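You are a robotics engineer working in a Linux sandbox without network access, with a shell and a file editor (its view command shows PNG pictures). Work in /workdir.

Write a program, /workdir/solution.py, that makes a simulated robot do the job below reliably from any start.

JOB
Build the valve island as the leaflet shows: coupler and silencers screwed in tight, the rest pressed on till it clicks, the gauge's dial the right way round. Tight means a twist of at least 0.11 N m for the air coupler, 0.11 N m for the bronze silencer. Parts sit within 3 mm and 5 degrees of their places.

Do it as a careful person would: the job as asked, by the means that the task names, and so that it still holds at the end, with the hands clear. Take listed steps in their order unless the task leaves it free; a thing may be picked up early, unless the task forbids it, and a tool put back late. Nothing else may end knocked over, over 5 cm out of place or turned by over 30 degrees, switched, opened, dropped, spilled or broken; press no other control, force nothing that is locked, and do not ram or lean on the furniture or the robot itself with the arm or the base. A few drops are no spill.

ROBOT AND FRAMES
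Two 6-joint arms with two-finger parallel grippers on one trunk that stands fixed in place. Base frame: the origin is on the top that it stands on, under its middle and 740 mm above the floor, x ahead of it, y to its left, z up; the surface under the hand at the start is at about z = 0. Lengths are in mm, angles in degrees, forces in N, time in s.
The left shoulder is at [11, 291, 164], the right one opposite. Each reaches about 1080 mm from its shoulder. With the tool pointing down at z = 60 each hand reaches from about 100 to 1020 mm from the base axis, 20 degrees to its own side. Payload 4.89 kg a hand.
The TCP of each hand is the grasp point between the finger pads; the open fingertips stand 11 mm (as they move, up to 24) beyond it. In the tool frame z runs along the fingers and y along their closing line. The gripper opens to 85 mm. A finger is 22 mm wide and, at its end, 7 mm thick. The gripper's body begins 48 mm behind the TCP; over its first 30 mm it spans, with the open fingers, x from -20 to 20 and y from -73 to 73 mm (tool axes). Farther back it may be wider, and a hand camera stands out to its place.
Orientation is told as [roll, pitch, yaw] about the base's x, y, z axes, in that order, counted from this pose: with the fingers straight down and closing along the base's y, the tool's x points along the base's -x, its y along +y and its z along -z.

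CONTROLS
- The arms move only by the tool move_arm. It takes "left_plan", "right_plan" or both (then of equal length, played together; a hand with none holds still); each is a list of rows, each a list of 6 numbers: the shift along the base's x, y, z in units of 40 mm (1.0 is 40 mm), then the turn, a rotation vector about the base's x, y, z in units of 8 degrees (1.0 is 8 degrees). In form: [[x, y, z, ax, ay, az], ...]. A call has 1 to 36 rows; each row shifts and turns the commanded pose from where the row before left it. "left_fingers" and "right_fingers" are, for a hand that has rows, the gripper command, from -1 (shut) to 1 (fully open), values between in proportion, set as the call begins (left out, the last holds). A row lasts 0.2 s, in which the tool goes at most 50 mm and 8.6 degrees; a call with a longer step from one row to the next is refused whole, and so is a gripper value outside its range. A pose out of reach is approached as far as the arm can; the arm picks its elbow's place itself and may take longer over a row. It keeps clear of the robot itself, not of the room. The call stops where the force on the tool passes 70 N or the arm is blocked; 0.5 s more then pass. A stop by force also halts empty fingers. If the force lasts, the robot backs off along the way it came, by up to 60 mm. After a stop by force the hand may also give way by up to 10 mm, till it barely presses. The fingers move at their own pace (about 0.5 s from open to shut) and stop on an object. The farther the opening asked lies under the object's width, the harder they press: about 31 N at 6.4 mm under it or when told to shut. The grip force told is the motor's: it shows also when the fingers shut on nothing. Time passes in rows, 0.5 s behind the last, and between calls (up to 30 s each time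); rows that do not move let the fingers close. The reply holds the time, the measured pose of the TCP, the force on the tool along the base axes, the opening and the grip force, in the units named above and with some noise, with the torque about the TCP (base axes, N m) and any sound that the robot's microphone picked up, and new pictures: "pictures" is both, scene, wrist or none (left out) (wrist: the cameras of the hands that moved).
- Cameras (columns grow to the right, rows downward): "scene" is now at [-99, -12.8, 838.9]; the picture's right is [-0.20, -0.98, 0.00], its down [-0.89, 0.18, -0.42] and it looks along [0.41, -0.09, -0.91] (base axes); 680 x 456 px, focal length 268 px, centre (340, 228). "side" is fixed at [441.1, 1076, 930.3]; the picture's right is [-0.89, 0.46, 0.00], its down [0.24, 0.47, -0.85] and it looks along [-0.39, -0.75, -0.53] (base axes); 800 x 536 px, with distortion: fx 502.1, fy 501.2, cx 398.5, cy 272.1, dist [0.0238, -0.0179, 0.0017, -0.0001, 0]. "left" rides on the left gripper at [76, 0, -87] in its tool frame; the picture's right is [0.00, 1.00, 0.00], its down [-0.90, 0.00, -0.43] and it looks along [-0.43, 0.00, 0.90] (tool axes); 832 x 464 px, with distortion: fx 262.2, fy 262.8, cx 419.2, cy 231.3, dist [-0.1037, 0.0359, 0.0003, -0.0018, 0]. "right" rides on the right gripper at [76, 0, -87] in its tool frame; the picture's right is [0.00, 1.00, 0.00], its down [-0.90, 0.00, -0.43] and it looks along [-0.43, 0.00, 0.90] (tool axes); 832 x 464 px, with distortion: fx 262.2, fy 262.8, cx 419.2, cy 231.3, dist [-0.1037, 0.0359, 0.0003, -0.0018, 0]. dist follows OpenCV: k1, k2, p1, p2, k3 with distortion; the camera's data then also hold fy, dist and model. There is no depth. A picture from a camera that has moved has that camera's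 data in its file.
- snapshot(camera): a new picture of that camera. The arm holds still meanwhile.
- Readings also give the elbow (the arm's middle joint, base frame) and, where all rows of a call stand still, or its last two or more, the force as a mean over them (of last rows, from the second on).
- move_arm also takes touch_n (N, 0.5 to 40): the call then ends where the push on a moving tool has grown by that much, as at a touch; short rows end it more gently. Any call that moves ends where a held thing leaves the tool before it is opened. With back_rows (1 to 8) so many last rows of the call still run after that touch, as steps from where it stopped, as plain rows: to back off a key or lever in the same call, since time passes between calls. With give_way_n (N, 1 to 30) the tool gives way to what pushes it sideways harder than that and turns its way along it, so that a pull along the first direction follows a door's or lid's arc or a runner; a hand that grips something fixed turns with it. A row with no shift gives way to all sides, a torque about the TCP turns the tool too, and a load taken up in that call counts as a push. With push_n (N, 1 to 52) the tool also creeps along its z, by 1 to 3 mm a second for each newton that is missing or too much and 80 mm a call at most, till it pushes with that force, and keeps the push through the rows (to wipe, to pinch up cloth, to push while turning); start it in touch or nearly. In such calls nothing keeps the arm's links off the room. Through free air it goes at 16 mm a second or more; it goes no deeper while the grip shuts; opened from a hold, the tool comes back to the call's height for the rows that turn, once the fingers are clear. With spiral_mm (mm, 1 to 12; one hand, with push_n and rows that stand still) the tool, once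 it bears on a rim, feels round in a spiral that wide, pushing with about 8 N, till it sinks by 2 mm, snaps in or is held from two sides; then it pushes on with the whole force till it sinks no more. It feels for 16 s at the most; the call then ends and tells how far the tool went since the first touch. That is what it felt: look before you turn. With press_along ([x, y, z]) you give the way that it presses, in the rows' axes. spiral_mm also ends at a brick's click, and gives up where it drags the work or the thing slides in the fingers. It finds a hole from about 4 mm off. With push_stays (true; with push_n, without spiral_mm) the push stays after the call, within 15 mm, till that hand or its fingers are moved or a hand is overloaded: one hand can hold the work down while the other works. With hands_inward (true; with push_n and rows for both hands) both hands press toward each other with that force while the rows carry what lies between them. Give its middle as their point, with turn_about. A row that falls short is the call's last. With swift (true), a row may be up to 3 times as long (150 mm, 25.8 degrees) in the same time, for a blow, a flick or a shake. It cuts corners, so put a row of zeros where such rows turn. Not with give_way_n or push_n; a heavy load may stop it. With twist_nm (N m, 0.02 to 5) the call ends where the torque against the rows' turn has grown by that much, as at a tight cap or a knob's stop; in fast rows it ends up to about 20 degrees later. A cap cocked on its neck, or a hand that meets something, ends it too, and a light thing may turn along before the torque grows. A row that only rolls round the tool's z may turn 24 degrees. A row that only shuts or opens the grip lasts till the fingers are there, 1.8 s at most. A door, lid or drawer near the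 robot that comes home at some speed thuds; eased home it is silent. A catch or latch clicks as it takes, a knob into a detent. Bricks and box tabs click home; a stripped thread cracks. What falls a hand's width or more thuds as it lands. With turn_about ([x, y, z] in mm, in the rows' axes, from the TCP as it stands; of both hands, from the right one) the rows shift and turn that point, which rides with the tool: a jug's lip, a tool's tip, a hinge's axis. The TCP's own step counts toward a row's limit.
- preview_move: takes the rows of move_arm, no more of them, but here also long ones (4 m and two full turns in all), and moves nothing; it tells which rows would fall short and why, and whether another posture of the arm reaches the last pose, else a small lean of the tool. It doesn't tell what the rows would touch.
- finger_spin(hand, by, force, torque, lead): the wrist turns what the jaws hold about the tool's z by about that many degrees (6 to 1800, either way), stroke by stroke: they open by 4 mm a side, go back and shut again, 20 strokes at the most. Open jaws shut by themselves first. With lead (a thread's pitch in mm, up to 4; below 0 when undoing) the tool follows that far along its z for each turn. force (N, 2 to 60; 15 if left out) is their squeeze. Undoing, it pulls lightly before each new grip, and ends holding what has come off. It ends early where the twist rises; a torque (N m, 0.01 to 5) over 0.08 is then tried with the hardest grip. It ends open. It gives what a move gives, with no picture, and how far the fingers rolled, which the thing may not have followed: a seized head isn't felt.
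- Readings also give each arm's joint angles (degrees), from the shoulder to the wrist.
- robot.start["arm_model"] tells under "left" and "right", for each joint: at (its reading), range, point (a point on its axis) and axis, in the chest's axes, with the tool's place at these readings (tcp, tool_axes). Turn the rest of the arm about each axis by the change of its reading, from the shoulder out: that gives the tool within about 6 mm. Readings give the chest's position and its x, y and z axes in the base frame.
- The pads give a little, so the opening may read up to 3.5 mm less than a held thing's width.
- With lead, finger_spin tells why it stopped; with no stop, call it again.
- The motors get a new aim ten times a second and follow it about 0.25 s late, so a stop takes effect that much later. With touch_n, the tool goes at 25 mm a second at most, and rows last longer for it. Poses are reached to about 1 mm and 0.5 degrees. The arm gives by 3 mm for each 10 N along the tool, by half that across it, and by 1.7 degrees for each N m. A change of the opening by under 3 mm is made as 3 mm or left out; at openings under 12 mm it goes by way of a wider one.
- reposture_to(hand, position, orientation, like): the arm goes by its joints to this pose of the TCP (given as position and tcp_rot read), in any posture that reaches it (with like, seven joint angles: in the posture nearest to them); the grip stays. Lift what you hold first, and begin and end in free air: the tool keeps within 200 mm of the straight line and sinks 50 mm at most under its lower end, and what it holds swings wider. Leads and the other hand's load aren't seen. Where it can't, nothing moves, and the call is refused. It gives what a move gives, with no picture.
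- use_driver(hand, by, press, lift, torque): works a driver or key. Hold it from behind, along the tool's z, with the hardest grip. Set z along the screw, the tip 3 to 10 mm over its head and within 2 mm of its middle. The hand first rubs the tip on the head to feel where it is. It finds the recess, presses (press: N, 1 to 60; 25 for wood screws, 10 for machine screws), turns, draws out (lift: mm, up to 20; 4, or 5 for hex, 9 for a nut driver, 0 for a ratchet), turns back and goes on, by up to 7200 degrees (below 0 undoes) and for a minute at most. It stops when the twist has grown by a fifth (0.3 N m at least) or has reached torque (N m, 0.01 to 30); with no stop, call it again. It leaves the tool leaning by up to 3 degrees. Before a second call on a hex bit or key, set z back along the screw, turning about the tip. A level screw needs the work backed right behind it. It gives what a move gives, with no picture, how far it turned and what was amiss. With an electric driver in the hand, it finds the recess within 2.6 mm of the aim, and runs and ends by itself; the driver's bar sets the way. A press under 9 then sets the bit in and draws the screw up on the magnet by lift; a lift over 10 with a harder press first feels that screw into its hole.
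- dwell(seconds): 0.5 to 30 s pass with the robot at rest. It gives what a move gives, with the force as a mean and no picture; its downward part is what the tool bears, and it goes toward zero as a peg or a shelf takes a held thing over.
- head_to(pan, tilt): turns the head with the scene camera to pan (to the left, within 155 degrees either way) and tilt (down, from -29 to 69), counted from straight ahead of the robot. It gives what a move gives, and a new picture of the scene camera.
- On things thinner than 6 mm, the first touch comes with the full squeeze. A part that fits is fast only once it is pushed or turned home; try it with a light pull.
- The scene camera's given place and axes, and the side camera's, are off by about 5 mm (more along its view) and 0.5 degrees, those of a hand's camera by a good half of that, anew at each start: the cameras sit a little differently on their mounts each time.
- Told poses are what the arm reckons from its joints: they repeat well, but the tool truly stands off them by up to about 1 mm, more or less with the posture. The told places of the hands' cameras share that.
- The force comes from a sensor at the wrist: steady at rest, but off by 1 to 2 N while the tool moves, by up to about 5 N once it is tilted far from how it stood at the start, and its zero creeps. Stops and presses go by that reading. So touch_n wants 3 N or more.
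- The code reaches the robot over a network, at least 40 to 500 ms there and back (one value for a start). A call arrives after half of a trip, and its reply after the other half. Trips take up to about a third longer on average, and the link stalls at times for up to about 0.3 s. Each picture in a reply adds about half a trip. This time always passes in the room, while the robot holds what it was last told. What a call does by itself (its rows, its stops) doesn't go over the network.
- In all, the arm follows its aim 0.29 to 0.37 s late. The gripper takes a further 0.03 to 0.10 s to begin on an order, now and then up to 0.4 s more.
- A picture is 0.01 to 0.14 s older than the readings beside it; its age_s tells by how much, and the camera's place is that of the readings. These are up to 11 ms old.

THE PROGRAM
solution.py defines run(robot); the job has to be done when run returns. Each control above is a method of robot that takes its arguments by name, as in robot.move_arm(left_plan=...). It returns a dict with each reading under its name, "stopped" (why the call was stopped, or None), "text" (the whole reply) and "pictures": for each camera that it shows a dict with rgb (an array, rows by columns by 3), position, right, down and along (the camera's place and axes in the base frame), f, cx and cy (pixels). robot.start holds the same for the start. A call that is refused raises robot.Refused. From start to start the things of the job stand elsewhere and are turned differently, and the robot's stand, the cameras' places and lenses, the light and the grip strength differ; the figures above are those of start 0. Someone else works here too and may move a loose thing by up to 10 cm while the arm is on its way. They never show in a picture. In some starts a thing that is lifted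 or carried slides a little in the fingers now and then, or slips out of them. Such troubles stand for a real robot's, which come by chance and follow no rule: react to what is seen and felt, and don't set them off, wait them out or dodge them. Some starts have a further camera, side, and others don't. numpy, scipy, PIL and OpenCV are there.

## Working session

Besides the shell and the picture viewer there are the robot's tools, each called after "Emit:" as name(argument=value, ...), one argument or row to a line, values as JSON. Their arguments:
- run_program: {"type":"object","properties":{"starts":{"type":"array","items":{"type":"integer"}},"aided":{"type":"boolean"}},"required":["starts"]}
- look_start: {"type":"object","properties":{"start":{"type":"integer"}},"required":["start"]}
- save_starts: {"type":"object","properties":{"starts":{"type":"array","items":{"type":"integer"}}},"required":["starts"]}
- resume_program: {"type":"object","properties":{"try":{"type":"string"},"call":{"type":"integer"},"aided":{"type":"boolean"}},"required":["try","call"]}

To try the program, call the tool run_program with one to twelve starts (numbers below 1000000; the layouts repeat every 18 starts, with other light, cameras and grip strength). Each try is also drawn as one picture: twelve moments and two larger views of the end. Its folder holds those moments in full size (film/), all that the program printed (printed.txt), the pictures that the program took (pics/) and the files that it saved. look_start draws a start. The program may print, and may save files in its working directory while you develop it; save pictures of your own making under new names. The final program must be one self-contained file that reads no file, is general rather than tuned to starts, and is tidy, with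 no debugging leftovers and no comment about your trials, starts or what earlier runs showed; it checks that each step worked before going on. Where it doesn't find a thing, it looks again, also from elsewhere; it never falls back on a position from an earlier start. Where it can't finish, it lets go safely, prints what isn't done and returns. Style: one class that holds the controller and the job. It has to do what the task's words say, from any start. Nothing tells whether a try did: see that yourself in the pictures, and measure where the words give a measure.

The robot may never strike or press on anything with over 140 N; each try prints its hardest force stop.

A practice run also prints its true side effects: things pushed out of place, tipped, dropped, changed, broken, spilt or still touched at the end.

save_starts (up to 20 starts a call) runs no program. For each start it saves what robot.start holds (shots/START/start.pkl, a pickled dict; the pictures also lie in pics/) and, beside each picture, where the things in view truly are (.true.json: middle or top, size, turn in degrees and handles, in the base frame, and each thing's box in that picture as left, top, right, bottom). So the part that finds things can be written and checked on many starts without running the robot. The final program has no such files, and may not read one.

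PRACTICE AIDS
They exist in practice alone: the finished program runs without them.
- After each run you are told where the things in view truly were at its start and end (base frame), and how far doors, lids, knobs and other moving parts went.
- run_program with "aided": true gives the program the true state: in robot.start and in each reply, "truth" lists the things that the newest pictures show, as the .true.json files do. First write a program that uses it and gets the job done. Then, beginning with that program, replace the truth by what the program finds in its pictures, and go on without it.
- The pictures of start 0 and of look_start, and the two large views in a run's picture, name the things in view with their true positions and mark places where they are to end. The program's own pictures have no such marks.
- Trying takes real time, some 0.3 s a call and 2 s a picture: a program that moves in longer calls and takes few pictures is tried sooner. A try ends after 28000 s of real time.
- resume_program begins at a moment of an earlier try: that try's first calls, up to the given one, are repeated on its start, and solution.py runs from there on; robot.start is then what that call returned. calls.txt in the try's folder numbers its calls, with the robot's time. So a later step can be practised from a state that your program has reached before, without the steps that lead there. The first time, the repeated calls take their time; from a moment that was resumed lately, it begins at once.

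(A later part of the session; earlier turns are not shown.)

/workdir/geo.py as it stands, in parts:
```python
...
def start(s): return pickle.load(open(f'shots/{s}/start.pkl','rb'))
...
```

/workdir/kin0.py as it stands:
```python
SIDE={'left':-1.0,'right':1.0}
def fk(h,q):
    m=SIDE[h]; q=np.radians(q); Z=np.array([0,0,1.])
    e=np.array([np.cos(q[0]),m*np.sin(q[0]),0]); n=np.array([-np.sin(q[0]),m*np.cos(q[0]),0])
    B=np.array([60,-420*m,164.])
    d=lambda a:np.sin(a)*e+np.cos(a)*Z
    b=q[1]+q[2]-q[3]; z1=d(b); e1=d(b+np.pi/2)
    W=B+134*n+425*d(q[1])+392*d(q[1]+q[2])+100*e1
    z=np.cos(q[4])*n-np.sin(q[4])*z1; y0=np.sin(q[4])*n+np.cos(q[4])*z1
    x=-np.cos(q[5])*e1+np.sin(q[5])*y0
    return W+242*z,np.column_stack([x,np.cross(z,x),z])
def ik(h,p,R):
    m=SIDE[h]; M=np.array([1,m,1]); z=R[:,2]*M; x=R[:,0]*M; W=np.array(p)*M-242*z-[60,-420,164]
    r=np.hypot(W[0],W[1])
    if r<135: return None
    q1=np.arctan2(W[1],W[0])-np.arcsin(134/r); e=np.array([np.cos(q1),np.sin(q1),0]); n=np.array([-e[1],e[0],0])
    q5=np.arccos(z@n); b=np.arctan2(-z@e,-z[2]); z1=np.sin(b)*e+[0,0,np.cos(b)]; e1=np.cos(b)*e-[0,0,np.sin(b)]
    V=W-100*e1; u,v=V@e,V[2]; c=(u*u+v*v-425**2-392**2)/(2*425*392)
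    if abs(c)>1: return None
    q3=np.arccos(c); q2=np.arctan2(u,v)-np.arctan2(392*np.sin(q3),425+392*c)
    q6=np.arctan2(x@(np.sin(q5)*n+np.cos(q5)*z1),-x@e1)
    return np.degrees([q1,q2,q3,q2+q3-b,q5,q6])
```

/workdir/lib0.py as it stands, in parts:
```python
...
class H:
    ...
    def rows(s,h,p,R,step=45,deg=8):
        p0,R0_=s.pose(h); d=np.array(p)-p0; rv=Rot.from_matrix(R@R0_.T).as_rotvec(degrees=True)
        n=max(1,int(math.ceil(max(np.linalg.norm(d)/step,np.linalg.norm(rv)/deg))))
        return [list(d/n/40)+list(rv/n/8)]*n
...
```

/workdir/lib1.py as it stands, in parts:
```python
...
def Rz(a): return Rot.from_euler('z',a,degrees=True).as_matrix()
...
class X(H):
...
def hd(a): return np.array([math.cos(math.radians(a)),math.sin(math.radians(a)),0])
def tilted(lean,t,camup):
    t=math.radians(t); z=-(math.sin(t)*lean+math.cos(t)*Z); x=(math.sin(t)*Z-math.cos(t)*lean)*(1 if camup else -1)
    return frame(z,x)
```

Emit:
run_program(
  starts=[0,18,36],
  aided=true,
)

```text
start 0: the program crashed; ended at 43 s after 25 calls; force stops 0; side effects: none; picture: runs/006_start0/film.png
truly, at the start (base frame, mm): air coupler middle [323.0, -284.0, 11.0], turned -114.0 degrees; bronze silencer middle [362.0, -370.0, 34.0], turned 90.0 degrees; bronze silencer middle [416.0, -442.0, 10.0], turned -100.0 degrees; orange solenoid valve middle [469.0, 284.0, 12.0], turned 149.0 degrees; blue solenoid valve middle [173.0, 204.0, 12.0], turned -28.0 degrees; green solenoid valve middle [198.0, 305.0, 12.0], turned -121.0 degrees; blue solenoid valve middle [297.0, 220.0, 12.0], turned 127.0 degrees; green solenoid valve middle [436.0, 116.0, 12.0], turned 88.0 degrees; push-in fitting middle [452.0, -46.0, 8.0], turned -101.0 degrees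; push-in fitting middle [424.0, -262.0, 8.0], turned -7.0 degrees; push-in fitting middle [480.0, -349.0, 8.0], turned -180.0 degrees; push-in fitting middle [160.0, -204.0, 8.0], turned -142.0 degrees; push-in fitting middle [349.0, -506.0, 8.0], turned 113.0 degrees; pressure gauge middle [300.0, -417.0, 28.0], turned -90.0 degrees; leaflet middle [618.0, -62.0, 133.0], turned -88.0 degrees
truly, at the end (base frame, mm): air coupler middle [323.0, -284.0, 11.0], turned -114.0 degrees; bronze silencer middle [362.0, -370.0, 34.0], turned 90.0 degrees; bronze silencer middle [416.0, -442.0, 10.0], turned -100.0 degrees; orange solenoid valve middle [469.0, 284.0, 12.0], turned 149.0 degrees; blue solenoid valve middle [173.0, 204.0, 12.0], turned -28.0 degrees; green solenoid valve middle [198.0, 305.0, 12.0], turned -121.0 degrees; blue solenoid valve middle [297.0, 220.0, 12.0], turned 127.0 degrees; green solenoid valve middle [436.0, 116.0, 12.0], turned 88.0 degrees; push-in fitting middle [452.0, -46.0, 8.0], turned -101.0 degrees; push-in fitting middle [424.0, -262.0, 8.0], turned -7.0 degrees; push-in fitting middle [480.0, -349.0, 8.0], turned -180.0 degrees; push-in fitting middle [160.0, -204.0, 8.0], turned -142.0 degrees; push-in fitting middle [349.0, -506.0, 8.0], turned 113.0 degrees; pressure gauge middle [300.0, -417.0, 28.0], turned -90.0 degrees; burnt punch middle [280.0, 405.0, 35.0], turned 90.0 degrees; thumb nut middle [310.0, 552.0, 151.0], turned -90.0 degrees
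0 mm and 0.0 degrees) | left joints allow a turn about the tool's z of: [10.0, 0.0] | t 16.9
   truth []
mv | position: [297.9, 233.0, 90.9] | tcp_rot: [-0.6, 55.0, 89.6] | wrist_force: [2.6, -2.9, 0.6] | wrist_torque: [0.34, 0.21, -0.26] | finger_gap: 0.0 | grip_force: 23.1 | left joints allow a turn about the tool's z of: [40.0, -130.0] | t 22.6
   truth [([297.0, 220.0, 12.0], 127.0, 90)]
rel [0, 0, -12] {'touch_n': 3} | position: [296.5, 234.7, 48.2] | tcp_rot: [0.1, 55.0, 90.2] | wrist_force: [2.7, -2.7, -0.4] | wrist_torque: [0.2, 0.23, -0.28] | finger_gap: 0.0 | grip_force: 22.9 | left joints allow a turn about the tool's z of: [40.0, 0.0] | t 29.2
   truth [([297.0, 220.0, 12.0], 127.0, 90)]
still 85 {} | position: [296.5, 234.7, 48.1] | tcp_rot: [0.1, 55.0, 90.2] | wrist_force: [2.9, -3.0, -0.7] | mean force: [2.8, -2.77, -0.63] | wrist_torque: [0.19, 0.25, -0.3] | finger_gap: 85.3 | grip_force: 0.2 | left joints allow a turn about the tool's z of: [40.0, 0.0] | t 32.3
rel [np.float64(2.507929822633812e-15), np.float64(40.95760221444959), np.float64(28.678821817552308)] {} | position: [297.0, 252.1, 61.0] | tcp_rot: [0.0, 55.0, 90.2] | wrist_force: [2.6, -2.6, -1.3] | wrist_torque: [0.09, 0.2, -0.29] | finger_gap: 85.3 | grip_force: 0.0 | left hand out of reach, approached as far as the arm can: row 1 (row 1: the arm would meet the robot's body; short by 3.0 mm and 0.0 degrees) | left joints allow a turn about the tool's z of: [30.0, -140.0] | t 33.6
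mv | position: [296.7, 252.1, 61.2] | tcp_rot: [0.1, 55.1, 90.2] | wrist_force: [3.0, -2.5, -1.5] | wrist_torque: [0.07, 0.22, -0.33] | finger_gap: 85.3 | grip_force: 0.0 | left hand out of reach, approached as far as the arm can: row 1 (row 1: the arm would meet the robot's body; short by 32.0 mm and 0.0 degrees) | left joints allow a turn about the tool's z of: [30.0, -140.0] | t 35.1
   truth [([297.0, 220.0, 12.0], 127.0, 90)]
   truth [([297.0, 220.0, 12.0], 127.0, 90)]
Traceback (most recent call last):
  File "solution.py", line 92, in run
    t=[t for t in robot.snapshot(camera=h)['truth'] if 'blue sol' in t['name'] and t['tilt']<10][0]; print(t)
      ~~~~~~~~~~~~~~~~~~~~~~~~~~~~~~~~~~~~~~~~~~~~~~~~~~~~~~~~~~~~~~~~~~~~~~~~~~~~~~~~~~~~~~~~~~^^^
IndexError: list index out of range

start 18: the program crashed; ended at 43 s after 25 calls; force stops 0; side effects: none; picture: runs/006_start18/film.png
truly, at the start (base frame, mm): air coupler middle [323.0, -284.0, 11.0], turned -114.0 degrees; bronze silencer middle [362.0, -370.0, 34.0], turned 90.0 degrees; bronze silencer middle [416.0, -442.0, 10.0], turned -100.0 degrees; orange solenoid valve middle [469.0, 284.0, 12.0], turned 149.0 degrees; blue solenoid valve middle [173.0, 204.0, 12.0], turned -28.0 degrees; green solenoid valve middle [198.0, 305.0, 12.0], turned -121.0 degrees; blue solenoid valve middle [297.0, 220.0, 12.0], turned 127.0 degrees; green solenoid valve middle [436.0, 116.0, 12.0], turned 88.0 degrees; push-in fitting middle [452.0, -46.0, 8.0], turned -101.0 degrees; push-in fitting middle [424.0, -262.0, 8.0], turned -7.0 degrees; push-in fitting middle [480.0, -349.0, 8.0], turned -180.0 degrees; push-in fitting middle [160.0, -204.0, 8.0], turned -142.0 degrees; push-in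 fitting middle [349.0, -506.0, 8.0], turned 113.0 degrees; pressure gauge middle [300.0, -417.0, 28.0], turned -90.0 degrees; leaflet middle [618.0, -62.0, 133.0], turned -88.0 degrees
truly, at the end (base frame, mm): air coupler middle [323.0, -284.0, 11.0], turned -114.0 degrees; bronze silencer middle [362.0, -370.0, 34.0], turned 90.0 degrees; bronze silencer middle [416.0, -442.0, 10.0], turned -100.0 degrees; orange solenoid valve middle [469.0, 284.0, 12.0], turned 149.0 degrees; blue solenoid valve middle [173.0, 204.0, 12.0], turned -28.0 degrees; green solenoid valve middle [198.0, 305.0, 12.0], turned -121.0 degrees; blue solenoid valve middle [297.0, 220.0, 12.0], turned 127.0 degrees; green solenoid valve middle [436.0, 116.0, 12.0], turned 88.0 degrees; push-in fitting middle [452.0, -46.0, 8.0], turned -101.0 degrees; push-in fitting middle [424.0, -262.0, 8.0], turned -7.0 degrees; push-in fitting middle [480.0, -349.0, 8.0], turned -180.0 degrees; push-in fitting middle [160.0, -204.0, 8.0], turned -142.0 degrees; push-in fitting middle [349.0, -506.0, 8.0], turned 113.0 degrees; pressure gauge middle [300.0, -417.0, 28.0], turned -90.0 degrees; burnt punch middle [280.0, 405.0, 35.0], turned 90.0 degrees; die spring middle [310.0, 552.0, 58.0], turned -90.0 degrees
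0.0 degrees) | left joints allow a turn about the tool's z of: [110.0, 0.0] | t 17.4
   truth []
mv | position: [296.3, 235.4, 90.5] | tcp_rot: [-0.3, 55.0, 89.8] | wrist_force: [-2.4, 0.0, 0.7] | wrist_torque: [0.04, -0.21, 0.33] | finger_gap: 0.0 | grip_force: 31.4 | left joints allow a turn about the tool's z of: [40.0, -130.0] | t 23.2
   truth [([297.0, 220.0, 12.0], 127.0, 90)]
rel [0, 0, -12] {'touch_n': 3} | position: [296.5, 234.5, 49.9] | tcp_rot: [-0.5, 55.0, 89.6] | wrist_force: [-2.1, 0.3, -0.1] | wrist_torque: [-0.07, -0.19, 0.29] | finger_gap: 0.0 | grip_force: 31.4 | left joints allow a turn about the tool's z of: [40.0, 0.0] | t 29.6
   truth [([297.0, 220.0, 12.0], 127.0, 90)]
still 85 {} | position: [296.4, 234.5, 49.8] | tcp_rot: [-0.5, 55.0, 89.6] | wrist_force: [-2.1, 0.3, 0.1] | mean force: [-2.05, 0.31, 0.1] | wrist_torque: [-0.05, -0.18, 0.29] | finger_gap: 85.1 | grip_force: 0.0 | left joints allow a turn about the tool's z of: [40.0, 0.0] | t 32.6
rel [np.float64(2.507929822633812e-15), np.float64(40.95760221444959), np.float64(28.678821817552308)] {} | position: [296.1, 249.9, 60.6] | tcp_rot: [-0.6, 55.0, 89.7] | wrist_force: [-1.9, 0.1, 0.0] | wrist_torque: [-0.04, -0.17, 0.25] | finger_gap: 85.1 | grip_force: 0.0 | left hand out of reach, approached as far as the arm can: row 1 (row 1: the arm would meet the robot's body; short by 6.0 mm and 0.0 degrees) | left joints allow a turn about the tool's z of: [30.0, -140.0] | t 34.0
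mv | position: [296.1, 249.9, 60.6] | tcp_rot: [-0.5, 55.0, 89.6] | wrist_force: [-2.0, -0.1, 0.0] | wrist_torque: [-0.04, -0.17, 0.26] | finger_gap: 85.1 | grip_force: 0.1 | left hand out of reach, approached as far as the arm can: row 1 (row 1: the arm would meet the robot's body; short by 31.0 mm and 0.0 degrees) | left joints allow a turn about the tool's z of: [30.0, -140.0] | t 35.3
   truth [([297.0, 220.0, 12.0], 127.0, 90)]
   truth [([297.0, 220.0, 12.0], 127.0, 90)]
Traceback (most recent call last):
  File "solution.py", line 92, in run
    t=[t for t in robot.snapshot(camera=h)['truth'] if 'blue sol' in t['name'] and t['tilt']<10][0]; print(t)
      ~~~~~~~~~~~~~~~~~~~~~~~~~~~~~~~~~~~~~~~~~~~~~~~~~~~~~~~~~~~~~~~~~~~~~~~~~~~~~~~~~~~~~~~~~~^^^
IndexError: list index out of range

start 36: the program crashed; ended at 31 s after 25 calls; force stops 0; side effects: none; picture: runs/006_start36/film.png
truly, at the start (base frame, mm): air coupler middle [323.0, -284.0, 11.0], turned -114.0 degrees; bronze silencer middle [362.0, -370.0, 34.0], turned 90.0 degrees; bronze silencer middle [416.0, -442.0, 10.0], turned -100.0 degrees; orange solenoid valve middle [469.0, 284.0, 12.0], turned 149.0 degrees; blue solenoid valve middle [173.0, 204.0, 12.0], turned -28.0 degrees; green solenoid valve middle [198.0, 305.0, 12.0], turned -121.0 degrees; blue solenoid valve middle [297.0, 220.0, 12.0], turned 127.0 degrees; green solenoid valve middle [436.0, 116.0, 12.0], turned 88.0 degrees; push-in fitting middle [452.0, -46.0, 8.0], turned -101.0 degrees; push-in fitting middle [424.0, -262.0, 8.0], turned -7.0 degrees; push-in fitting middle [480.0, -349.0, 8.0], turned -180.0 degrees; push-in fitting middle [160.0, -204.0, 8.0], turned -142.0 degrees; push-in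 fitting middle [349.0, -506.0, 8.0], turned 113.0 degrees; pressure gauge middle [300.0, -417.0, 28.0], turned -90.0 degrees; leaflet middle [618.0, -62.0, 133.0], turned -88.0 degrees
truly, at the end (base frame, mm): air coupler middle [323.0, -284.0, 11.0], turned -114.0 degrees; bronze silencer middle [362.0, -370.0, 34.0], turned 90.0 degrees; bronze silencer middle [416.0, -442.0, 10.0], turned -100.0 degrees; orange solenoid valve middle [469.0, 284.0, 12.0], turned 149.0 degrees; blue solenoid valve middle [173.0, 204.0, 12.0], turned -28.0 degrees; green solenoid valve middle [198.0, 305.0, 12.0], turned -121.0 degrees; blue solenoid valve middle [297.0, 220.0, 12.0], turned 127.0 degrees; green solenoid valve middle [436.0, 116.0, 12.0], turned 88.0 degrees; push-in fitting middle [452.0, -46.0, 8.0], turned -101.0 degrees; push-in fitting middle [424.0, -262.0, 8.0], turned -7.0 degrees; push-in fitting middle [480.0, -349.0, 8.0], turned -180.0 degrees; push-in fitting middle [160.0, -204.0, 8.0], turned -142.0 degrees; push-in fitting middle [349.0, -506.0, 8.0], turned 113.0 degrees; pressure gauge middle [300.0, -417.0, 28.0], turned -90.0 degrees; burnt punch middle [280.0, 405.0, 35.0], turned 90.0 degrees; die spring middle [310.0, 552.0, 58.0], turned -90.0 degrees
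and 0.0 degrees) | left joints allow a turn about the tool's z of: [110.0, 0.0] | t 12.9
   truth []
mv | position: [295.6, 234.4, 91.6] | tcp_rot: [0.0, 55.1, 90.0] | wrist_force: [-0.8, 1.2, 0.7] | wrist_torque: [-0.07, -0.04, 0.13] | finger_gap: 0.0 | grip_force: 28.3 | left joints allow a turn about the tool's z of: [40.0, -130.0] | t 17.6
   truth [([297.0, 220.0, 12.0], 127.0, 90)]
rel [0, 0, -12] {'touch_n': 3} | position: [296.8, 235.0, 48.3] | tcp_rot: [-0.1, 55.1, 89.9] | wrist_force: [-0.5, 1.2, 1.3] | wrist_torque: [0.01, -0.03, 0.09] | finger_gap: 0.0 | grip_force: 29.0 | left joints allow a turn about the tool's z of: [40.0, -130.0] | t 22.3
   truth [([297.0, 220.0, 12.0], 127.0, 90)]
still 85 {} | position: [296.8, 235.0, 48.3] | tcp_rot: [-0.1, 55.1, 89.9] | wrist_force: [-0.8, 1.6, 1.4] | mean force: [-0.75, 1.46, 1.11] | wrist_torque: [0.0, -0.05, 0.14] | finger_gap: 85.1 | grip_force: 0.0 | left joints allow a turn about the tool's z of: [40.0, -130.0] | t 24.4
rel [np.float64(2.507929822633812e-15), np.float64(40.95760221444959), np.float64(28.678821817552308)] {} | position: [296.5, 252.8, 60.8] | tcp_rot: [-0.3, 55.0, 89.8] | wrist_force: [-1.1, 0.9, 0.6] | wrist_torque: [-0.05, -0.05, 0.14] | finger_gap: 85.1 | grip_force: 0.1 | left hand out of reach, approached as far as the arm can: row 1 (row 1: the arm would meet the robot's body; short by 3.0 mm and 0.0 degrees) | left joints allow a turn about the tool's z of: [30.0, 0.0] | t 25.4
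mv | position: [296.6, 252.8, 60.7] | tcp_rot: [-0.1, 55.1, 89.9] | wrist_force: [-0.9, 1.2, 0.1] | wrist_torque: [-0.13, -0.05, 0.12] | finger_gap: 85.1 | grip_force: 0.1 | left hand out of reach, approached as far as the arm can: row 1 (row 1: the arm would meet the robot's body; short by 32.0 mm and 0.0 degrees) | left joints allow a turn about the tool's z of: [30.0, 0.0] | t 26.4
   truth [([297.0, 220.0, 12.0], 127.0, 90)]
   truth [([297.0, 220.0, 12.0], 127.0, 90)]
Traceback (most recent call last):
  File "solution.py", line 92, in run
    t=[t for t in robot.snapshot(camera=h)['truth'] if 'blue sol' in t['name'] and t['tilt']<10][0]; print(t)
      ~~~~~~~~~~~~~~~~~~~~~~~~~~~~~~~~~~~~~~~~~~~~~~~~~~~~~~~~~~~~~~~~~~~~~~~~~~~~~~~~~~~~~~~~~~^^^
IndexError: list index out of range
```

```bash
cd /workdir; ls -ld --time-style=full-iso runs/*; sed -e 's/| [a-z]* joints allow[^|]*//; s/; the commanded pose now[^|]*//; s/wrist_//g; s/| grip_force[^|]*//' runs/006*/printed.txt | cut -c1-300
```

```text
drwxr-xr-x 4 agent agent 4096 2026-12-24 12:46:37.433476580 +0000 runs/002_start0
drwxr-xr-x 4 agent agent 4096 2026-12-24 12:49:42.853484401 +0000 runs/003_start0
drwxr-xr-x 4 agent agent 4096 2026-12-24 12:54:06.693495529 +0000 runs/004_start0
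drwxr-xr-x 4 agent agent 4096 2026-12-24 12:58:53.769507637 +0000 runs/005_start0
drwxr-xr-x 4 agent agent 4096 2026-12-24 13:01:09.393513358 +0000 runs/006_start0
drwxr-xr-x 4 agent agent 4096 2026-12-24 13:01:09.285513353 +0000 runs/006_start18
drwxr-xr-x 4 agent agent 4096 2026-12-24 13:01:00.461512981 +0000 runs/006_start36
   truth []
still 0 {} | position: [295.8, 222.6, 148.2] | tcp_rot: [0.2, -34.9, -49.2] | force: [2.6, -1.3, 1.0] | mean force: [2.56, -1.26, 0.84] | torque: [0.24, 0.33, -0.07] | finger_gap: 0.0 | t 15.5
mv | position: [295.8, 222.6, 148.2] | tcp_rot: [0.2, -34.9, -49.2] | force: [2.6, -1.2, 0.7] | torque: [0.22, 0.32, -0.06] | finger_gap: 0.0 | left hand out of reach, approached as far as the arm can: row 1 (row 1: the arm would meet the robot's body; short by 27.0 mm and 0.0 degrees) | t 16.9
   truth []
mv | position: [297.9, 233.0, 90.9] | tcp_rot: [-0.6, 55.0, 89.6] | force: [2.6, -2.9, 0.6] | torque: [0.34, 0.21, -0.26] | finger_gap: 0.0 | t 22.6
   truth [([297.0, 220.0, 12.0], 127.0, 90)]
rel [0, 0, -12] {'touch_n': 3} | position: [296.5, 234.7, 48.2] | tcp_rot: [0.1, 55.0, 90.2] | force: [2.7, -2.7, -0.4] | torque: [0.2, 0.23, -0.28] | finger_gap: 0.0 | t 29.2
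   truth [([297.0, 220.0, 12.0], 127.0, 90)]
still 85 {} | position: [296.5, 234.7, 48.1] | tcp_rot: [0.1, 55.0, 90.2] | force: [2.9, -3.0, -0.7] | mean force: [2.8, -2.77, -0.63] | torque: [0.19, 0.25, -0.3] | finger_gap: 85.3 | t 32.3
rel [np.float64(2.507929822633812e-15), np.float64(40.95760221444959), np.float64(28.678821817552308)] {} | position: [297.0, 252.1, 61.0] | tcp_rot: [0.0, 55.0, 90.2] | force: [2.6, -2.6, -1.3] | torque: [0.09, 0.2, -0.29] | finger_gap: 85.3 | left hand out of reach, approached as far as the arm ca
mv | position: [296.7, 252.1, 61.2] | tcp_rot: [0.1, 55.1, 90.2] | force: [3.0, -2.5, -1.5] | torque: [0.07, 0.22, -0.33] | finger_gap: 85.3 | left hand out of reach, approached as far as the arm can: row 1 (row 1: the arm would meet the robot's body; short by 32.0 mm and 0.0 degrees) | t 35.1
   truth [([297.0, 220.0, 12.0], 127.0, 90)]
   truth [([297.0, 220.0, 12.0], 127.0, 90)]
Traceback (most recent call last):
  File "solution.py", line 92, in run
    t=[t for t in robot.snapshot(camera=h)['truth'] if 'blue sol' in t['name'] and t['tilt']<10][0]; print(t)
      ~~~~~~~~~~~~~~~~~~~~~~~~~~~~~~~~~~~~~~~~~~~~~~~~~~~~~~~~~~~~~~~~~~~~~~~~~~~~~~~~~~~~~~~~~~^^^
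IndexError: list index out of range
   truth []
still 0 {} | position: [296.3, 221.7, 149.0] | tcp_rot: [0.2, -34.8, -49.2] | force: [-1.2, -0.3, 1.7] | mean force: [-1.43, -0.48, 1.69] | torque: [0.13, -0.05, 0.14] | finger_gap: 0.0 | t 16.1
mv | position: [296.3, 221.7, 149.0] | tcp_rot: [0.2, -34.8, -49.2] | force: [-1.4, -0.6, 1.6] | torque: [0.16, -0.07, 0.16] | finger_gap: 0.0 | left hand out of reach, approached as far as the arm can: row 1 (row 1: the arm would meet the robot's body; short by 27.0 mm and 0.0 degrees) | t 17.4
   truth []
mv | position: [296.3, 235.4, 90.5] | tcp_rot: [-0.3, 55.0, 89.8] | force: [-2.4, 0.0, 0.7] | torque: [0.04, -0.21, 0.33] | finger_gap: 0.0 | t 23.2
   truth [([297.0, 220.0, 12.0], 127.0, 90)]
rel [0, 0, -12] {'touch_n': 3} | position: [296.5, 234.5, 49.9] | tcp_rot: [-0.5, 55.0, 89.6] | force: [-2.1, 0.3, -0.1] | torque: [-0.07, -0.19, 0.29] | finger_gap: 0.0 | t 29.6
   truth [([297.0, 220.0, 12.0], 127.0, 90)]
still 85 {} | position: [296.4, 234.5, 49.8] | tcp_rot: [-0.5, 55.0, 89.6] | force: [-2.1, 0.3, 0.1] | mean force: [-2.05, 0.31, 0.1] | torque: [-0.05, -0.18, 0.29] | finger_gap: 85.1 | t 32.6
rel [np.float64(2.507929822633812e-15), np.float64(40.95760221444959), np.float64(28.678821817552308)] {} | position: [296.1, 249.9, 60.6] | tcp_rot: [-0.6, 55.0, 89.7] | force: [-1.9, 0.1, 0.0] | torque: [-0.04, -0.17, 0.25] | finger_gap: 85.1 | left hand out of reach, approached as far as the arm 
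mv | position: [296.1, 249.9, 60.6] | tcp_rot: [-0.5, 55.0, 89.6] | force: [-2.0, -0.1, 0.0] | torque: [-0.04, -0.17, 0.26] | finger_gap: 85.1 | left hand out of reach, approached as far as the arm can: row 1 (row 1: the arm would meet the robot's body; short by 31.0 mm and 0.0 degrees) | t 35.3
   truth [([297.0, 220.0, 12.0], 127.0, 90)]
   truth [([297.0, 220.0, 12.0], 127.0, 90)]
Traceback (most recent call last):
  File "solution.py", line 92, in run
    t=[t for t in robot.snapshot(camera=h)['truth'] if 'blue sol' in t['name'] and t['tilt']<10][0]; print(t)
      ~~~~~~~~~~~~~~~~~~~~~~~~~~~~~~~~~~~~~~~~~~~~~~~~~~~~~~~~~~~~~~~~~~~~~~~~~~~~~~~~~~~~~~~~~~^^^
IndexError: list index out of range
   truth []
still 0 {} | position: [296.1, 221.0, 148.8] | tcp_rot: [0.2, -35.0, -49.4] | force: [-0.5, 0.5, 1.3] | mean force: [-0.79, 0.6, 1.43] | torque: [-0.01, 0.05, 0.05] | finger_gap: 0.0 | t 11.9
mv | position: [296.1, 221.0, 148.8] | tcp_rot: [0.2, -35.0, -49.4] | force: [-0.8, 0.9, 1.4] | torque: [-0.03, 0.02, 0.04] | finger_gap: 0.0 | left hand out of reach, approached as far as the arm can: row 1 (row 1: the arm would meet the robot's body; short by 27.0 mm and 0.0 degrees) | t 12.9
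   truth []
mv | position: [295.6, 234.4, 91.6] | tcp_rot: [0.0, 55.1, 90.0] | force: [-0.8, 1.2, 0.7] | torque: [-0.07, -0.04, 0.13] | finger_gap: 0.0 | t 17.6
   truth [([297.0, 220.0, 12.0], 127.0, 90)]
rel [0, 0, -12] {'touch_n': 3} | position: [296.8, 235.0, 48.3] | tcp_rot: [-0.1, 55.1, 89.9] | force: [-0.5, 1.2, 1.3] | torque: [0.01, -0.03, 0.09] | finger_gap: 0.0 | t 22.3
   truth [([297.0, 220.0, 12.0], 127.0, 90)]
still 85 {} | position: [296.8, 235.0, 48.3] | tcp_rot: [-0.1, 55.1, 89.9] | force: [-0.8, 1.6, 1.4] | mean force: [-0.75, 1.46, 1.11] | torque: [0.0, -0.05, 0.14] | finger_gap: 85.1 | t 24.4
rel [np.float64(2.507929822633812e-15), np.float64(40.95760221444959), np.float64(28.678821817552308)] {} | position: [296.5, 252.8, 60.8] | tcp_rot: [-0.3, 55.0, 89.8] | force: [-1.1, 0.9, 0.6] | torque: [-0.05, -0.05, 0.14] | finger_gap: 85.1 | left hand out of reach, approached as far as the arm 
mv | position: [296.6, 252.8, 60.7] | tcp_rot: [-0.1, 55.1, 89.9] | force: [-0.9, 1.2, 0.1] | torque: [-0.13, -0.05, 0.12] | finger_gap: 85.1 | left hand out of reach, approached as far as the arm can: row 1 (row 1: the arm would meet the robot's body; short by 32.0 mm and 0.0 degrees) | t 26.4
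   truth [([297.0, 220.0, 12.0], 127.0, 90)]
   truth [([297.0, 220.0, 12.0], 127.0, 90)]
Traceback (most recent call last):
  File "solution.py", line 92, in run
    t=[t for t in robot.snapshot(camera=h)['truth'] if 'blue sol' in t['name'] and t['tilt']<10][0]; print(t)
      ~~~~~~~~~~~~~~~~~~~~~~~~~~~~~~~~~~~~~~~~~~~~~~~~~~~~~~~~~~~~~~~~~~~~~~~~~~~~~~~~~~~~~~~~~~^^^
IndexError: list index out of range
```

```bash
cd /workdir; cat > ex1.py <<'EOF'
import re,time
LO=np.array([-170,-95,2,-66,10,-175]); HI=np.array([170,112,164,273,170,175])
def jrows(h,q0,q1,n):
    P=[fk(h,q0+(q1-q0)*k/n) for k in range(n+1)]
    return [list((b[0]-a[0])/40)+list(Rot.from_matrix(b[1]@a[1].T).as_rotvec(degrees=True)/8) for a,b in zip(P,P[1:])]
def run(robot):
    s=X(robot); rng=np.random.default_rng(int(robot.start['pictures']['scene']['f']*10))
    def Q(h): return np.delete(s.last[h+'_joint angles'],2)
    def jgo(h,q):
        q0=Q(h); rows=jrows(h,q0,np.array(q,float),72)
        for k in (0,36): s.last=robot.move_arm(**{h+'_plan':rows[k:k+36]})
        print(h,Q(h),s.last['stopped'])
    out=[]
    h,o=('right','left') if rng.random()<0.5 else ('left','right')
    jgo(o,[-10,-20,80,60,90,0]); jgo(o,[-100,-20,80,60,90,0]); jgo(h,[20,-10,100,90,90,0])
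    t0=time.time()
    for it in range(900):
        if it==600: jgo(h,[-20,-10,100,90,90,0]); jgo(o,[20,-10,100,90,90,0])
        while True:
            if it<600: p=np.array([rng.uniform(-50,480),-SIDE[h]*rng.uniform(-200,800),rng.uniform(15,200)])
            else: p=np.array([rng.uniform(50,600),-SIDE[h]*rng.uniform(-400,300),rng.uniform(15,300)])
            R=tilted(hd(rng.uniform(0,360)),rng.uniform(0,65),True); R=R@Rz(rng.uniform(0,360))
            q=ik(h,p,R)
            if q is None: continue
            q[3]=(q[3]+66)%360-66; q[0]=(q[0]+180)%360-180
            if (q>LO).all() and (q<HI).all() and (it>=600 or q[2]>115 or abs(p[1])<150): break
        try: r=robot.preview_move(**{h+'_plan':jrows(h,Q(h),q,36)})
        except robot.Refused as e: print(e); continue
        out.append((h,Q(h),q,Q(o),r['text']))
    print(time.time()-t0)
    pickle.dump(out,open('prev.pkl','wb'))
EOF
cat lib0.py lib1.py kin0.py ex1.py > solution.py
```

```text
(no output)
```

Emit:
run_program(
  starts=[0,18,36,54],
)

```text
start 0: the program ran to its end; ended at 539 s after 910 calls; force stops 0; side effects: none; picture: runs/007_start0/film.png
truly, at the start (base frame, mm): air coupler middle [323.0, -284.0, 11.0], turned -114.0 degrees; bronze silencer middle [362.0, -370.0, 34.0], turned 90.0 degrees; bronze silencer middle [416.0, -442.0, 10.0], turned -100.0 degrees; orange solenoid valve middle [469.0, 284.0, 12.0], turned 149.0 degrees; blue solenoid valve middle [173.0, 204.0, 12.0], turned -28.0 degrees; green solenoid valve middle [198.0, 305.0, 12.0], turned -121.0 degrees; blue solenoid valve middle [297.0, 220.0, 12.0], turned 127.0 degrees; green solenoid valve middle [436.0, 116.0, 12.0], turned 88.0 degrees; push-in fitting middle [452.0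, -46.0, 8.0], turned -101.0 degrees; push-in fitting middle [424.0, -262.0, 8.0], turned -7.0 degrees; push-in fitting middle [480.0, -349.0, 8.0], turned -180.0 degrees; push-in fitting middle [160.0, -204.0, 8.0], turned -142.0 degrees; push-in fitting middle [349.0, -506.0, 8.0], turned 113.0 degrees; pressure gauge middle [300.0, -417.0, 28.0], turned -90.0 degrees; leaflet middle [618.0, -62.0, 133.0], turned -88.0 degrees
truly, at the end (base frame, mm): air coupler middle [323.0, -284.0, 11.0], turned -114.0 degrees; bronze silencer middle [362.0, -370.0, 34.0], turned 90.0 degrees; bronze silencer middle [416.0, -442.0, 10.0], turned -100.0 degrees; orange solenoid valve middle [469.0, 284.0, 12.0], turned 149.0 degrees; blue solenoid valve middle [173.0, 204.0, 12.0], turned -28.0 degrees; green solenoid valve middle [198.0, 305.0, 12.0], turned -121.0 degrees; blue solenoid valve middle [297.0, 220.0, 12.0], turned 127.0 degrees; green solenoid valve middle [436.0, 116.0, 12.0], turned 88.0 degrees; push-in fitting middle [452.0, -46.0, 8.0], turned -101.0 degrees; push-in fitting middle [424.0, -262.0, 8.0], turned -7.0 degrees; push-in fitting middle [480.0, -349.0, 8.0], turned -180.0 degrees; push-in fitting middle [160.0, -204.0, 8.0], turned -142.0 degrees; push-in fitting middle [349.0, -506.0, 8.0], turned 113.0 degrees; pressure gauge middle [300.0, -417.0, 28.0], turned -90.0 degrees; thumb nut middle [310.0, 552.0, 151.0], turned -90.0 degrees; leaflet middle [618.0, -62.0, 133.0], turned -88.0 degrees
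right [ -9.8 -19.9  80.   60.   90.3   0.1] None
right [-100.   -20.    80.    59.9   90.1   -0.1] None
left [ 19.9 -10.2 100.2  90.   90.   -0.2] None
left [-19.9 -10.1 100.   90.2  90.1   0.2] None
right [ 20.2 -10.1 100.   90.   90.3   0.9] None
325.67942905426025

start 18: the program ran to its end; ended at 559 s after 910 calls; force stops 0; side effects: none; picture: runs/007_start18/film.png
truly, at the start (base frame, mm): air coupler middle [323.0, -284.0, 11.0], turned -114.0 degrees; bronze silencer middle [362.0, -370.0, 34.0], turned 90.0 degrees; bronze silencer middle [416.0, -442.0, 10.0], turned -100.0 degrees; orange solenoid valve middle [469.0, 284.0, 12.0], turned 149.0 degrees; blue solenoid valve middle [173.0, 204.0, 12.0], turned -28.0 degrees; green solenoid valve middle [198.0, 305.0, 12.0], turned -121.0 degrees; blue solenoid valve middle [297.0, 220.0, 12.0], turned 127.0 degrees; green solenoid valve middle [436.0, 116.0, 12.0], turned 88.0 degrees; push-in fitting middle [452.0, -46.0, 8.0], turned -101.0 degrees; push-in fitting middle [424.0, -262.0, 8.0], turned -7.0 degrees; push-in fitting middle [480.0, -349.0, 8.0], turned -180.0 degrees; push-in fitting middle [160.0, -204.0, 8.0], turned -142.0 degrees; push-in fitting middle [349.0, -506.0, 8.0], turned 113.0 degrees; pressure gauge middle [300.0, -417.0, 28.0], turned -90.0 degrees; leaflet middle [618.0, -62.0, 133.0], turned -88.0 degrees
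truly, at the end (base frame, mm): air coupler middle [323.0, -284.0, 11.0], turned -114.0 degrees; bronze silencer middle [362.0, -370.0, 34.0], turned 90.0 degrees; bronze silencer middle [416.0, -442.0, 10.0], turned -100.0 degrees; orange solenoid valve middle [469.0, 284.0, 12.0], turned 149.0 degrees; blue solenoid valve middle [173.0, 204.0, 12.0], turned -28.0 degrees; green solenoid valve middle [198.0, 305.0, 12.0], turned -121.0 degrees; blue solenoid valve middle [297.0, 220.0, 12.0], turned 127.0 degrees; green solenoid valve middle [436.0, 116.0, 12.0], turned 88.0 degrees; push-in fitting middle [452.0, -46.0, 8.0], turned -101.0 degrees; push-in fitting middle [424.0, -262.0, 8.0], turned -7.0 degrees; push-in fitting middle [480.0, -349.0, 8.0], turned -180.0 degrees; push-in fitting middle [160.0, -204.0, 8.0], turned -142.0 degrees; push-in fitting middle [349.0, -506.0, 8.0], turned 113.0 degrees; pressure gauge middle [300.0, -417.0, 28.0], turned -90.0 degrees; thumb nut middle [310.0, 552.0, 151.0], turned -90.0 degrees; leaflet middle [618.0, -62.0, 133.0], turned -88.0 degrees
right [-10.3 -20.2  80.3  60.2  90.   -0.2] None
right [-100.   -20.    80.1   60.1   90.     0. ] None
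left [20.  -9.9 99.8 89.9 90.  -0.2] None
left [-20.1  -9.8  99.8  89.7  89.9   0.2] None
right [20.  -9.9 99.9 89.9 90.  -0.2] None
330.69594836235046

start 36: the program ran to its end; ended at 172 s after 910 calls; force stops 0; side effects: none; picture: runs/007_start36/film.png
truly, at the start (base frame, mm): air coupler middle [323.0, -284.0, 11.0], turned -114.0 degrees; bronze silencer middle [362.0, -370.0, 34.0], turned 90.0 degrees; bronze silencer middle [416.0, -442.0, 10.0], turned -100.0 degrees; orange solenoid valve middle [469.0, 284.0, 12.0], turned 149.0 degrees; blue solenoid valve middle [173.0, 204.0, 12.0], turned -28.0 degrees; green solenoid valve middle [198.0, 305.0, 12.0], turned -121.0 degrees; blue solenoid valve middle [297.0, 220.0, 12.0], turned 127.0 degrees; green solenoid valve middle [436.0, 116.0, 12.0], turned 88.0 degrees; push-in fitting middle [452.0, -46.0, 8.0], turned -101.0 degrees; push-in fitting middle [424.0, -262.0, 8.0], turned -7.0 degrees; push-in fitting middle [480.0, -349.0, 8.0], turned -180.0 degrees; push-in fitting middle [160.0, -204.0, 8.0], turned -142.0 degrees; push-in fitting middle [349.0, -506.0, 8.0], turned 113.0 degrees; pressure gauge middle [300.0, -417.0, 28.0], turned -90.0 degrees; leaflet middle [618.0, -62.0, 133.0], turned -88.0 degrees
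truly, at the end (base frame, mm): air coupler middle [323.0, -284.0, 11.0], turned -114.0 degrees; bronze silencer middle [362.0, -370.0, 34.0], turned 90.0 degrees; bronze silencer middle [416.0, -442.0, 10.0], turned -100.0 degrees; orange solenoid valve middle [469.0, 284.0, 12.0], turned 149.0 degrees; blue solenoid valve middle [173.0, 204.0, 12.0], turned -28.0 degrees; green solenoid valve middle [198.0, 305.0, 12.0], turned -121.0 degrees; blue solenoid valve middle [297.0, 220.0, 12.0], turned 127.0 degrees; green solenoid valve middle [436.0, 116.0, 12.0], turned 88.0 degrees; push-in fitting middle [452.0, -46.0, 8.0], turned -101.0 degrees; push-in fitting middle [424.0, -262.0, 8.0], turned -7.0 degrees; push-in fitting middle [480.0, -349.0, 8.0], turned -180.0 degrees; push-in fitting middle [160.0, -204.0, 8.0], turned -142.0 degrees; push-in fitting middle [349.0, -506.0, 8.0], turned 113.0 degrees; pressure gauge middle [300.0, -417.0, 28.0], turned -90.0 degrees; leaflet middle [618.0, -62.0, 133.0], turned -88.0 degrees; burnt punch middle [280.0, 405.0, 35.0], turned 90.0 degrees
left [-10.  -20.   79.9  59.9  89.8   0.1] None
left [-99.7 -19.8  79.9  59.9  90.3   0.5] None
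right [ 19.9 -10.2 100.2  90.1  90.1  -0.1] None
right [-20.   -9.9 100.   89.9  89.8  -0.2] None
left [ 19.9 -10.2 100.   89.9  89.9  -0.4] None
184.5429368019104

start 54: the program ran to its end; ended at 341 s after 910 calls; force stops 0; side effects: none; picture: runs/007_start54/film.png
truly, at the start (base frame, mm): air coupler middle [323.0, -284.0, 11.0], turned -114.0 degrees; bronze silencer middle [362.0, -370.0, 34.0], turned 90.0 degrees; bronze silencer middle [416.0, -442.0, 10.0], turned -100.0 degrees; orange solenoid valve middle [470.0, 284.0, 12.0], turned 149.0 degrees; green solenoid valve middle [199.0, 305.0, 12.0], turned -121.0 degrees; blue solenoid valve middle [297.0, 220.0, 12.0], turned 127.0 degrees; green solenoid valve middle [436.0, 116.0, 12.0], turned 88.0 degrees; push-in fitting middle [452.0, -46.0, 8.0], turned -101.0 degrees; push-in fitting middle [424.0, -262.0, 8.0], turned -7.0 degrees; push-in fitting middle [480.0, -349.0, 8.0], turned 180.0 degrees; push-in fitting middle [349.0, -507.0, 8.0], turned 113.0 degrees; pressure gauge middle [300.0, -417.0, 28.0], turned -90.0 degrees; leaflet middle [618.0, -62.0, 133.0], turned -89.0 degrees
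truly, at the end (base frame, mm): air coupler middle [323.0, -284.0, 11.0], turned -114.0 degrees; bronze silencer middle [362.0, -370.0, 34.0], turned 90.0 degrees; bronze silencer middle [416.0, -442.0, 10.0], turned -100.0 degrees; orange solenoid valve middle [470.0, 284.0, 12.0], turned 149.0 degrees; green solenoid valve middle [199.0, 305.0, 12.0], turned -121.0 degrees; blue solenoid valve middle [297.0, 220.0, 12.0], turned 127.0 degrees; green solenoid valve middle [436.0, 116.0, 12.0], turned 88.0 degrees; push-in fitting middle [452.0, -46.0, 8.0], turned -101.0 degrees; push-in fitting middle [424.0, -262.0, 8.0], turned -7.0 degrees; push-in fitting middle [480.0, -349.0, 8.0], turned 180.0 degrees; push-in fitting middle [349.0, -507.0, 8.0], turned 113.0 degrees; pressure gauge middle [300.0, -417.0, 28.0], turned -90.0 degrees; leaflet middle [618.0, -62.0, 133.0], turned -89.0 degrees
left [-10.1 -20.2  80.1  60.1  89.8  -0.1] None
left [-100.1  -20.    79.9   59.7   89.8   -0.1] None
right [ 20.  -10.1 100.1  90.2  90.2  -0.2] None
right [-19.9 -10.1 100.1  90.1  90.1   0.3] None
left [ 20.1  -9.9 100.   90.   90.2   0. ] None
256.80916571617126
```

```bash
cd /workdir; cat > selffit.py <<'EOF'
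import numpy as np,pickle,glob,re,collections
np.set_printoptions(suppress=True,precision=1,linewidth=170)
SIDE={'left':-1.0,'right':1.0}
def caps(h,q):
    m=SIDE[h]; q=np.radians(q); Z=np.array([0,0,1.]); c=lambda k:np.cos(q[:,k:k+1]); s=lambda k:np.sin(q[:,k:k+1])
    e=c(0)*[1,0,0]+s(0)*[0,m,0]; n=-s(0)*[1,0,0]+c(0)*[0,m,0]; B=np.array([60,-420*m,164.])+0*e
    d=lambda a:np.sin(a)[:,None]*e+np.cos(a)[:,None]*Z
    u=d(q[:,1]); f=d(q[:,1]+q[:,2]); b=q[:,1]+q[:,2]-q[:,3]; z1=d(b); e1=d(b+np.pi/2)
    S=B+138*n; E=B+425*u+7*n; W1=E+392*f; W2=W1+127*n; W3=W2+100*e1
    z=c(4)*n-s(4)*z1; y0=s(4)*n+c(4)*z1; x=-c(5)*e1+s(5)*y0; y=np.cross(z,x); T=W3+242*z
    return dict(base=(B-164*Z,B-100*Z,65),sh=(B-100*Z,B+20*Z,60),ua0=(S-100*n,S+20*n,60),ua=(S,S+400*u,50),el=(E+20*n,E+140*n,55),fa=(E+10*f,E+390*f,38),
      w1=(W1-20*n,W1+120*n,40),w2a=(W2-10*e1,W2+110*e1,40),w2b=(W3-20*z,W3+60*z,40),body=(W3+60*z,T-95*z,40),
      knu=(T-65*z-55*y,T-65*z+55*y,20),fl=(T-50*z-55*y,T-48*y,14),fr=(T-50*z+55*y,T+48*y,14),cam=(T-100*z+30*x,T-100*z+80*x,24))
def dist(a,b):
    p,u=a[0],a[1]-a[0]; q,v=b[0],b[1]-b[0]; r=p-q; D=lambda i,j:(i*j).sum(-1)
    A,E,F,C,Bb=D(u,u),D(v,v),D(v,r),D(u,r),D(u,v)
    s=np.clip((Bb*F-C*E)/(A*E-Bb*Bb+1e-6),0,1); t=np.clip((Bb*s+F)/E,0,1); s=np.clip((Bb*t-C)/A,0,1)
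    return np.linalg.norm(r+u*s[:,None]-v*t[:,None],axis=1)-a[2]-b[2]
free=[];bad=[];oth=[]
for f in glob.glob('runs/007*/prev.pkl'):
    for h,q0,q,qo,t in pickle.load(open(f,'rb')):
        m=re.search(r'\(row (\d+): ([^;]*)',t); k=int(m.group(1)) if m else 37
        for j in range(max(1,k-6),k): free.append(np.r_[q0+(q-q0)*j/36,qo])
        if m: (bad if 'body' in m.group(2) else oth).append(np.r_[q0+(q-q0)*k/36,qo])
free,bad,oth=map(np.array,(free,bad,oth)); print(len(free),len(bad),len(oth))
if __name__=='__main__':
    Cf,Cb=caps('right',free[:,:6]),caps('right',bad[:,:6])
    names=list(Cf); pairs=[(a,b) for a in names[:6] for b in names[5:] if not(a=='fa' and b in('fa','w1','w2a')) and not (b=='fa' and a in('el','ua'))]
    Df={p:dist(Cf[p[0]],Cf[p[1]]) for p in pairs}; Db={p:dist(Cb[p[0]],Cb[p[1]]) for p in pairs}
    left=np.ones(len(bad),bool)
    for _ in range(22):
        best=max(pairs,key=lambda p:(left&(Db[p]<np.sort(Df[p])[2])).sum()); th=np.sort(Df[best])[2]; hit=left&(Db[best]<th)
        print(best,round(th,1),hit.sum()); left&=~hit
    print('left',left.sum())
    for rad,pts in (('mast',((0,0,0),(0,0,300))),):
        for nme in names[5:]:
            M=lambda N:(np.tile(pts[0],(N,1))*1.,np.tile(pts[1],(N,1))*1.,0)
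            df=dist(Cf[nme],M(len(free))); db=dist(Cb[nme],M(len(bad))); print(nme,np.sort(df)[[0,3,10]],np.sort(db[left])[:8])
    Of,Oo=caps('left',free[:,6:]),caps('left',oth[:,6:]); Co=caps('right',oth[:,:6])
    a=np.min([dist(Cf[i],Of[j]) for i in names for j in names],0); b=np.min([dist(Co[i],Oo[j]) for i in names for j in names],0)
    print('other free',np.percentile(a,[0,.1,.5,1]),'bad',np.percentile(b,[1,50,90,99,100]))
EOF
python3 selffit.py
```

```text
21600 550 384
('sh', 'fa') 37.7 53
('ua', 'fl') 29.2 33
('ua', 'fr') 28.1 30
('ua', 'knu') 38.3 24
('ua', 'cam') 26.7 19
('sh', 'fl') 19.1 18
('sh', 'fr') 21.2 14
('ua0', 'fl') 10.0 11
('ua0', 'fa') 52.6 9
('ua0', 'fr') 8.6 7
('fa', 'knu') 41.6 7
('base', 'fa') 59.4 4
('base', 'fr') 33.5 4
('sh', 'knu') 34.9 3
('base', 'knu') 58.2 2
('sh', 'body') 48.3 2
('ua0', 'w2b') 70.8 2
('ua0', 'body') 35.1 2
('ua0', 'cam') 12.3 2
('base', 'cam') 67.6 1
('sh', 'cam') 30.5 1
('fa', 'fl') 59.6 1
left 301
fa [-5.2 34.3 57.4] [-9.5 22.5 68.2 70.6 73.6 74.9 78.  78.7]
w1 [-16.  -11.3  -5. ] [-27.  -25.9 -24.7 -24.7 -24.5 -22.2 -21.7 -21.3]
w2a [-27.  -24.  -21.3] [-38.3 -37.4 -36.7 -36.5 -36.4 -36.2 -36.1 -35.3]
w2b [-27.  -19.2 -10.9] [-38.4 -36.2 -31.4 -31.2 -28.5 -27.8 -26.7 -25.3]
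body [-17.4 -11.8  -6.6] [-28.8 -25.7 -24.8 -20.2 -19.7 -18.8 -17.9 -16.5]
knu [-18.1  -8.1  -2.3] [-18.5 -17.3 -13.9 -12.4  -9.3  -8.6  -8.5  -6. ]
fl [-2.9  6.4 18.4] [-7.4 -2.6 -1.5 -1.4  5.   6.9 10.5 10.5]
fr [-9.4 -0.9  8.8] [-12.1 -12.   -5.2  -5.2  -2.   -0.4   0.5   1.7]
cam [-22.8 -12.8  -6.2] [-23.5 -18.  -12.3 -11.2 -10.2  -8.2  -7.6  -6.4]
other free [-54.  -33.6 -12.2   0.8] bad [-47.7  -7.4   6.8  27.3  42. ]
```

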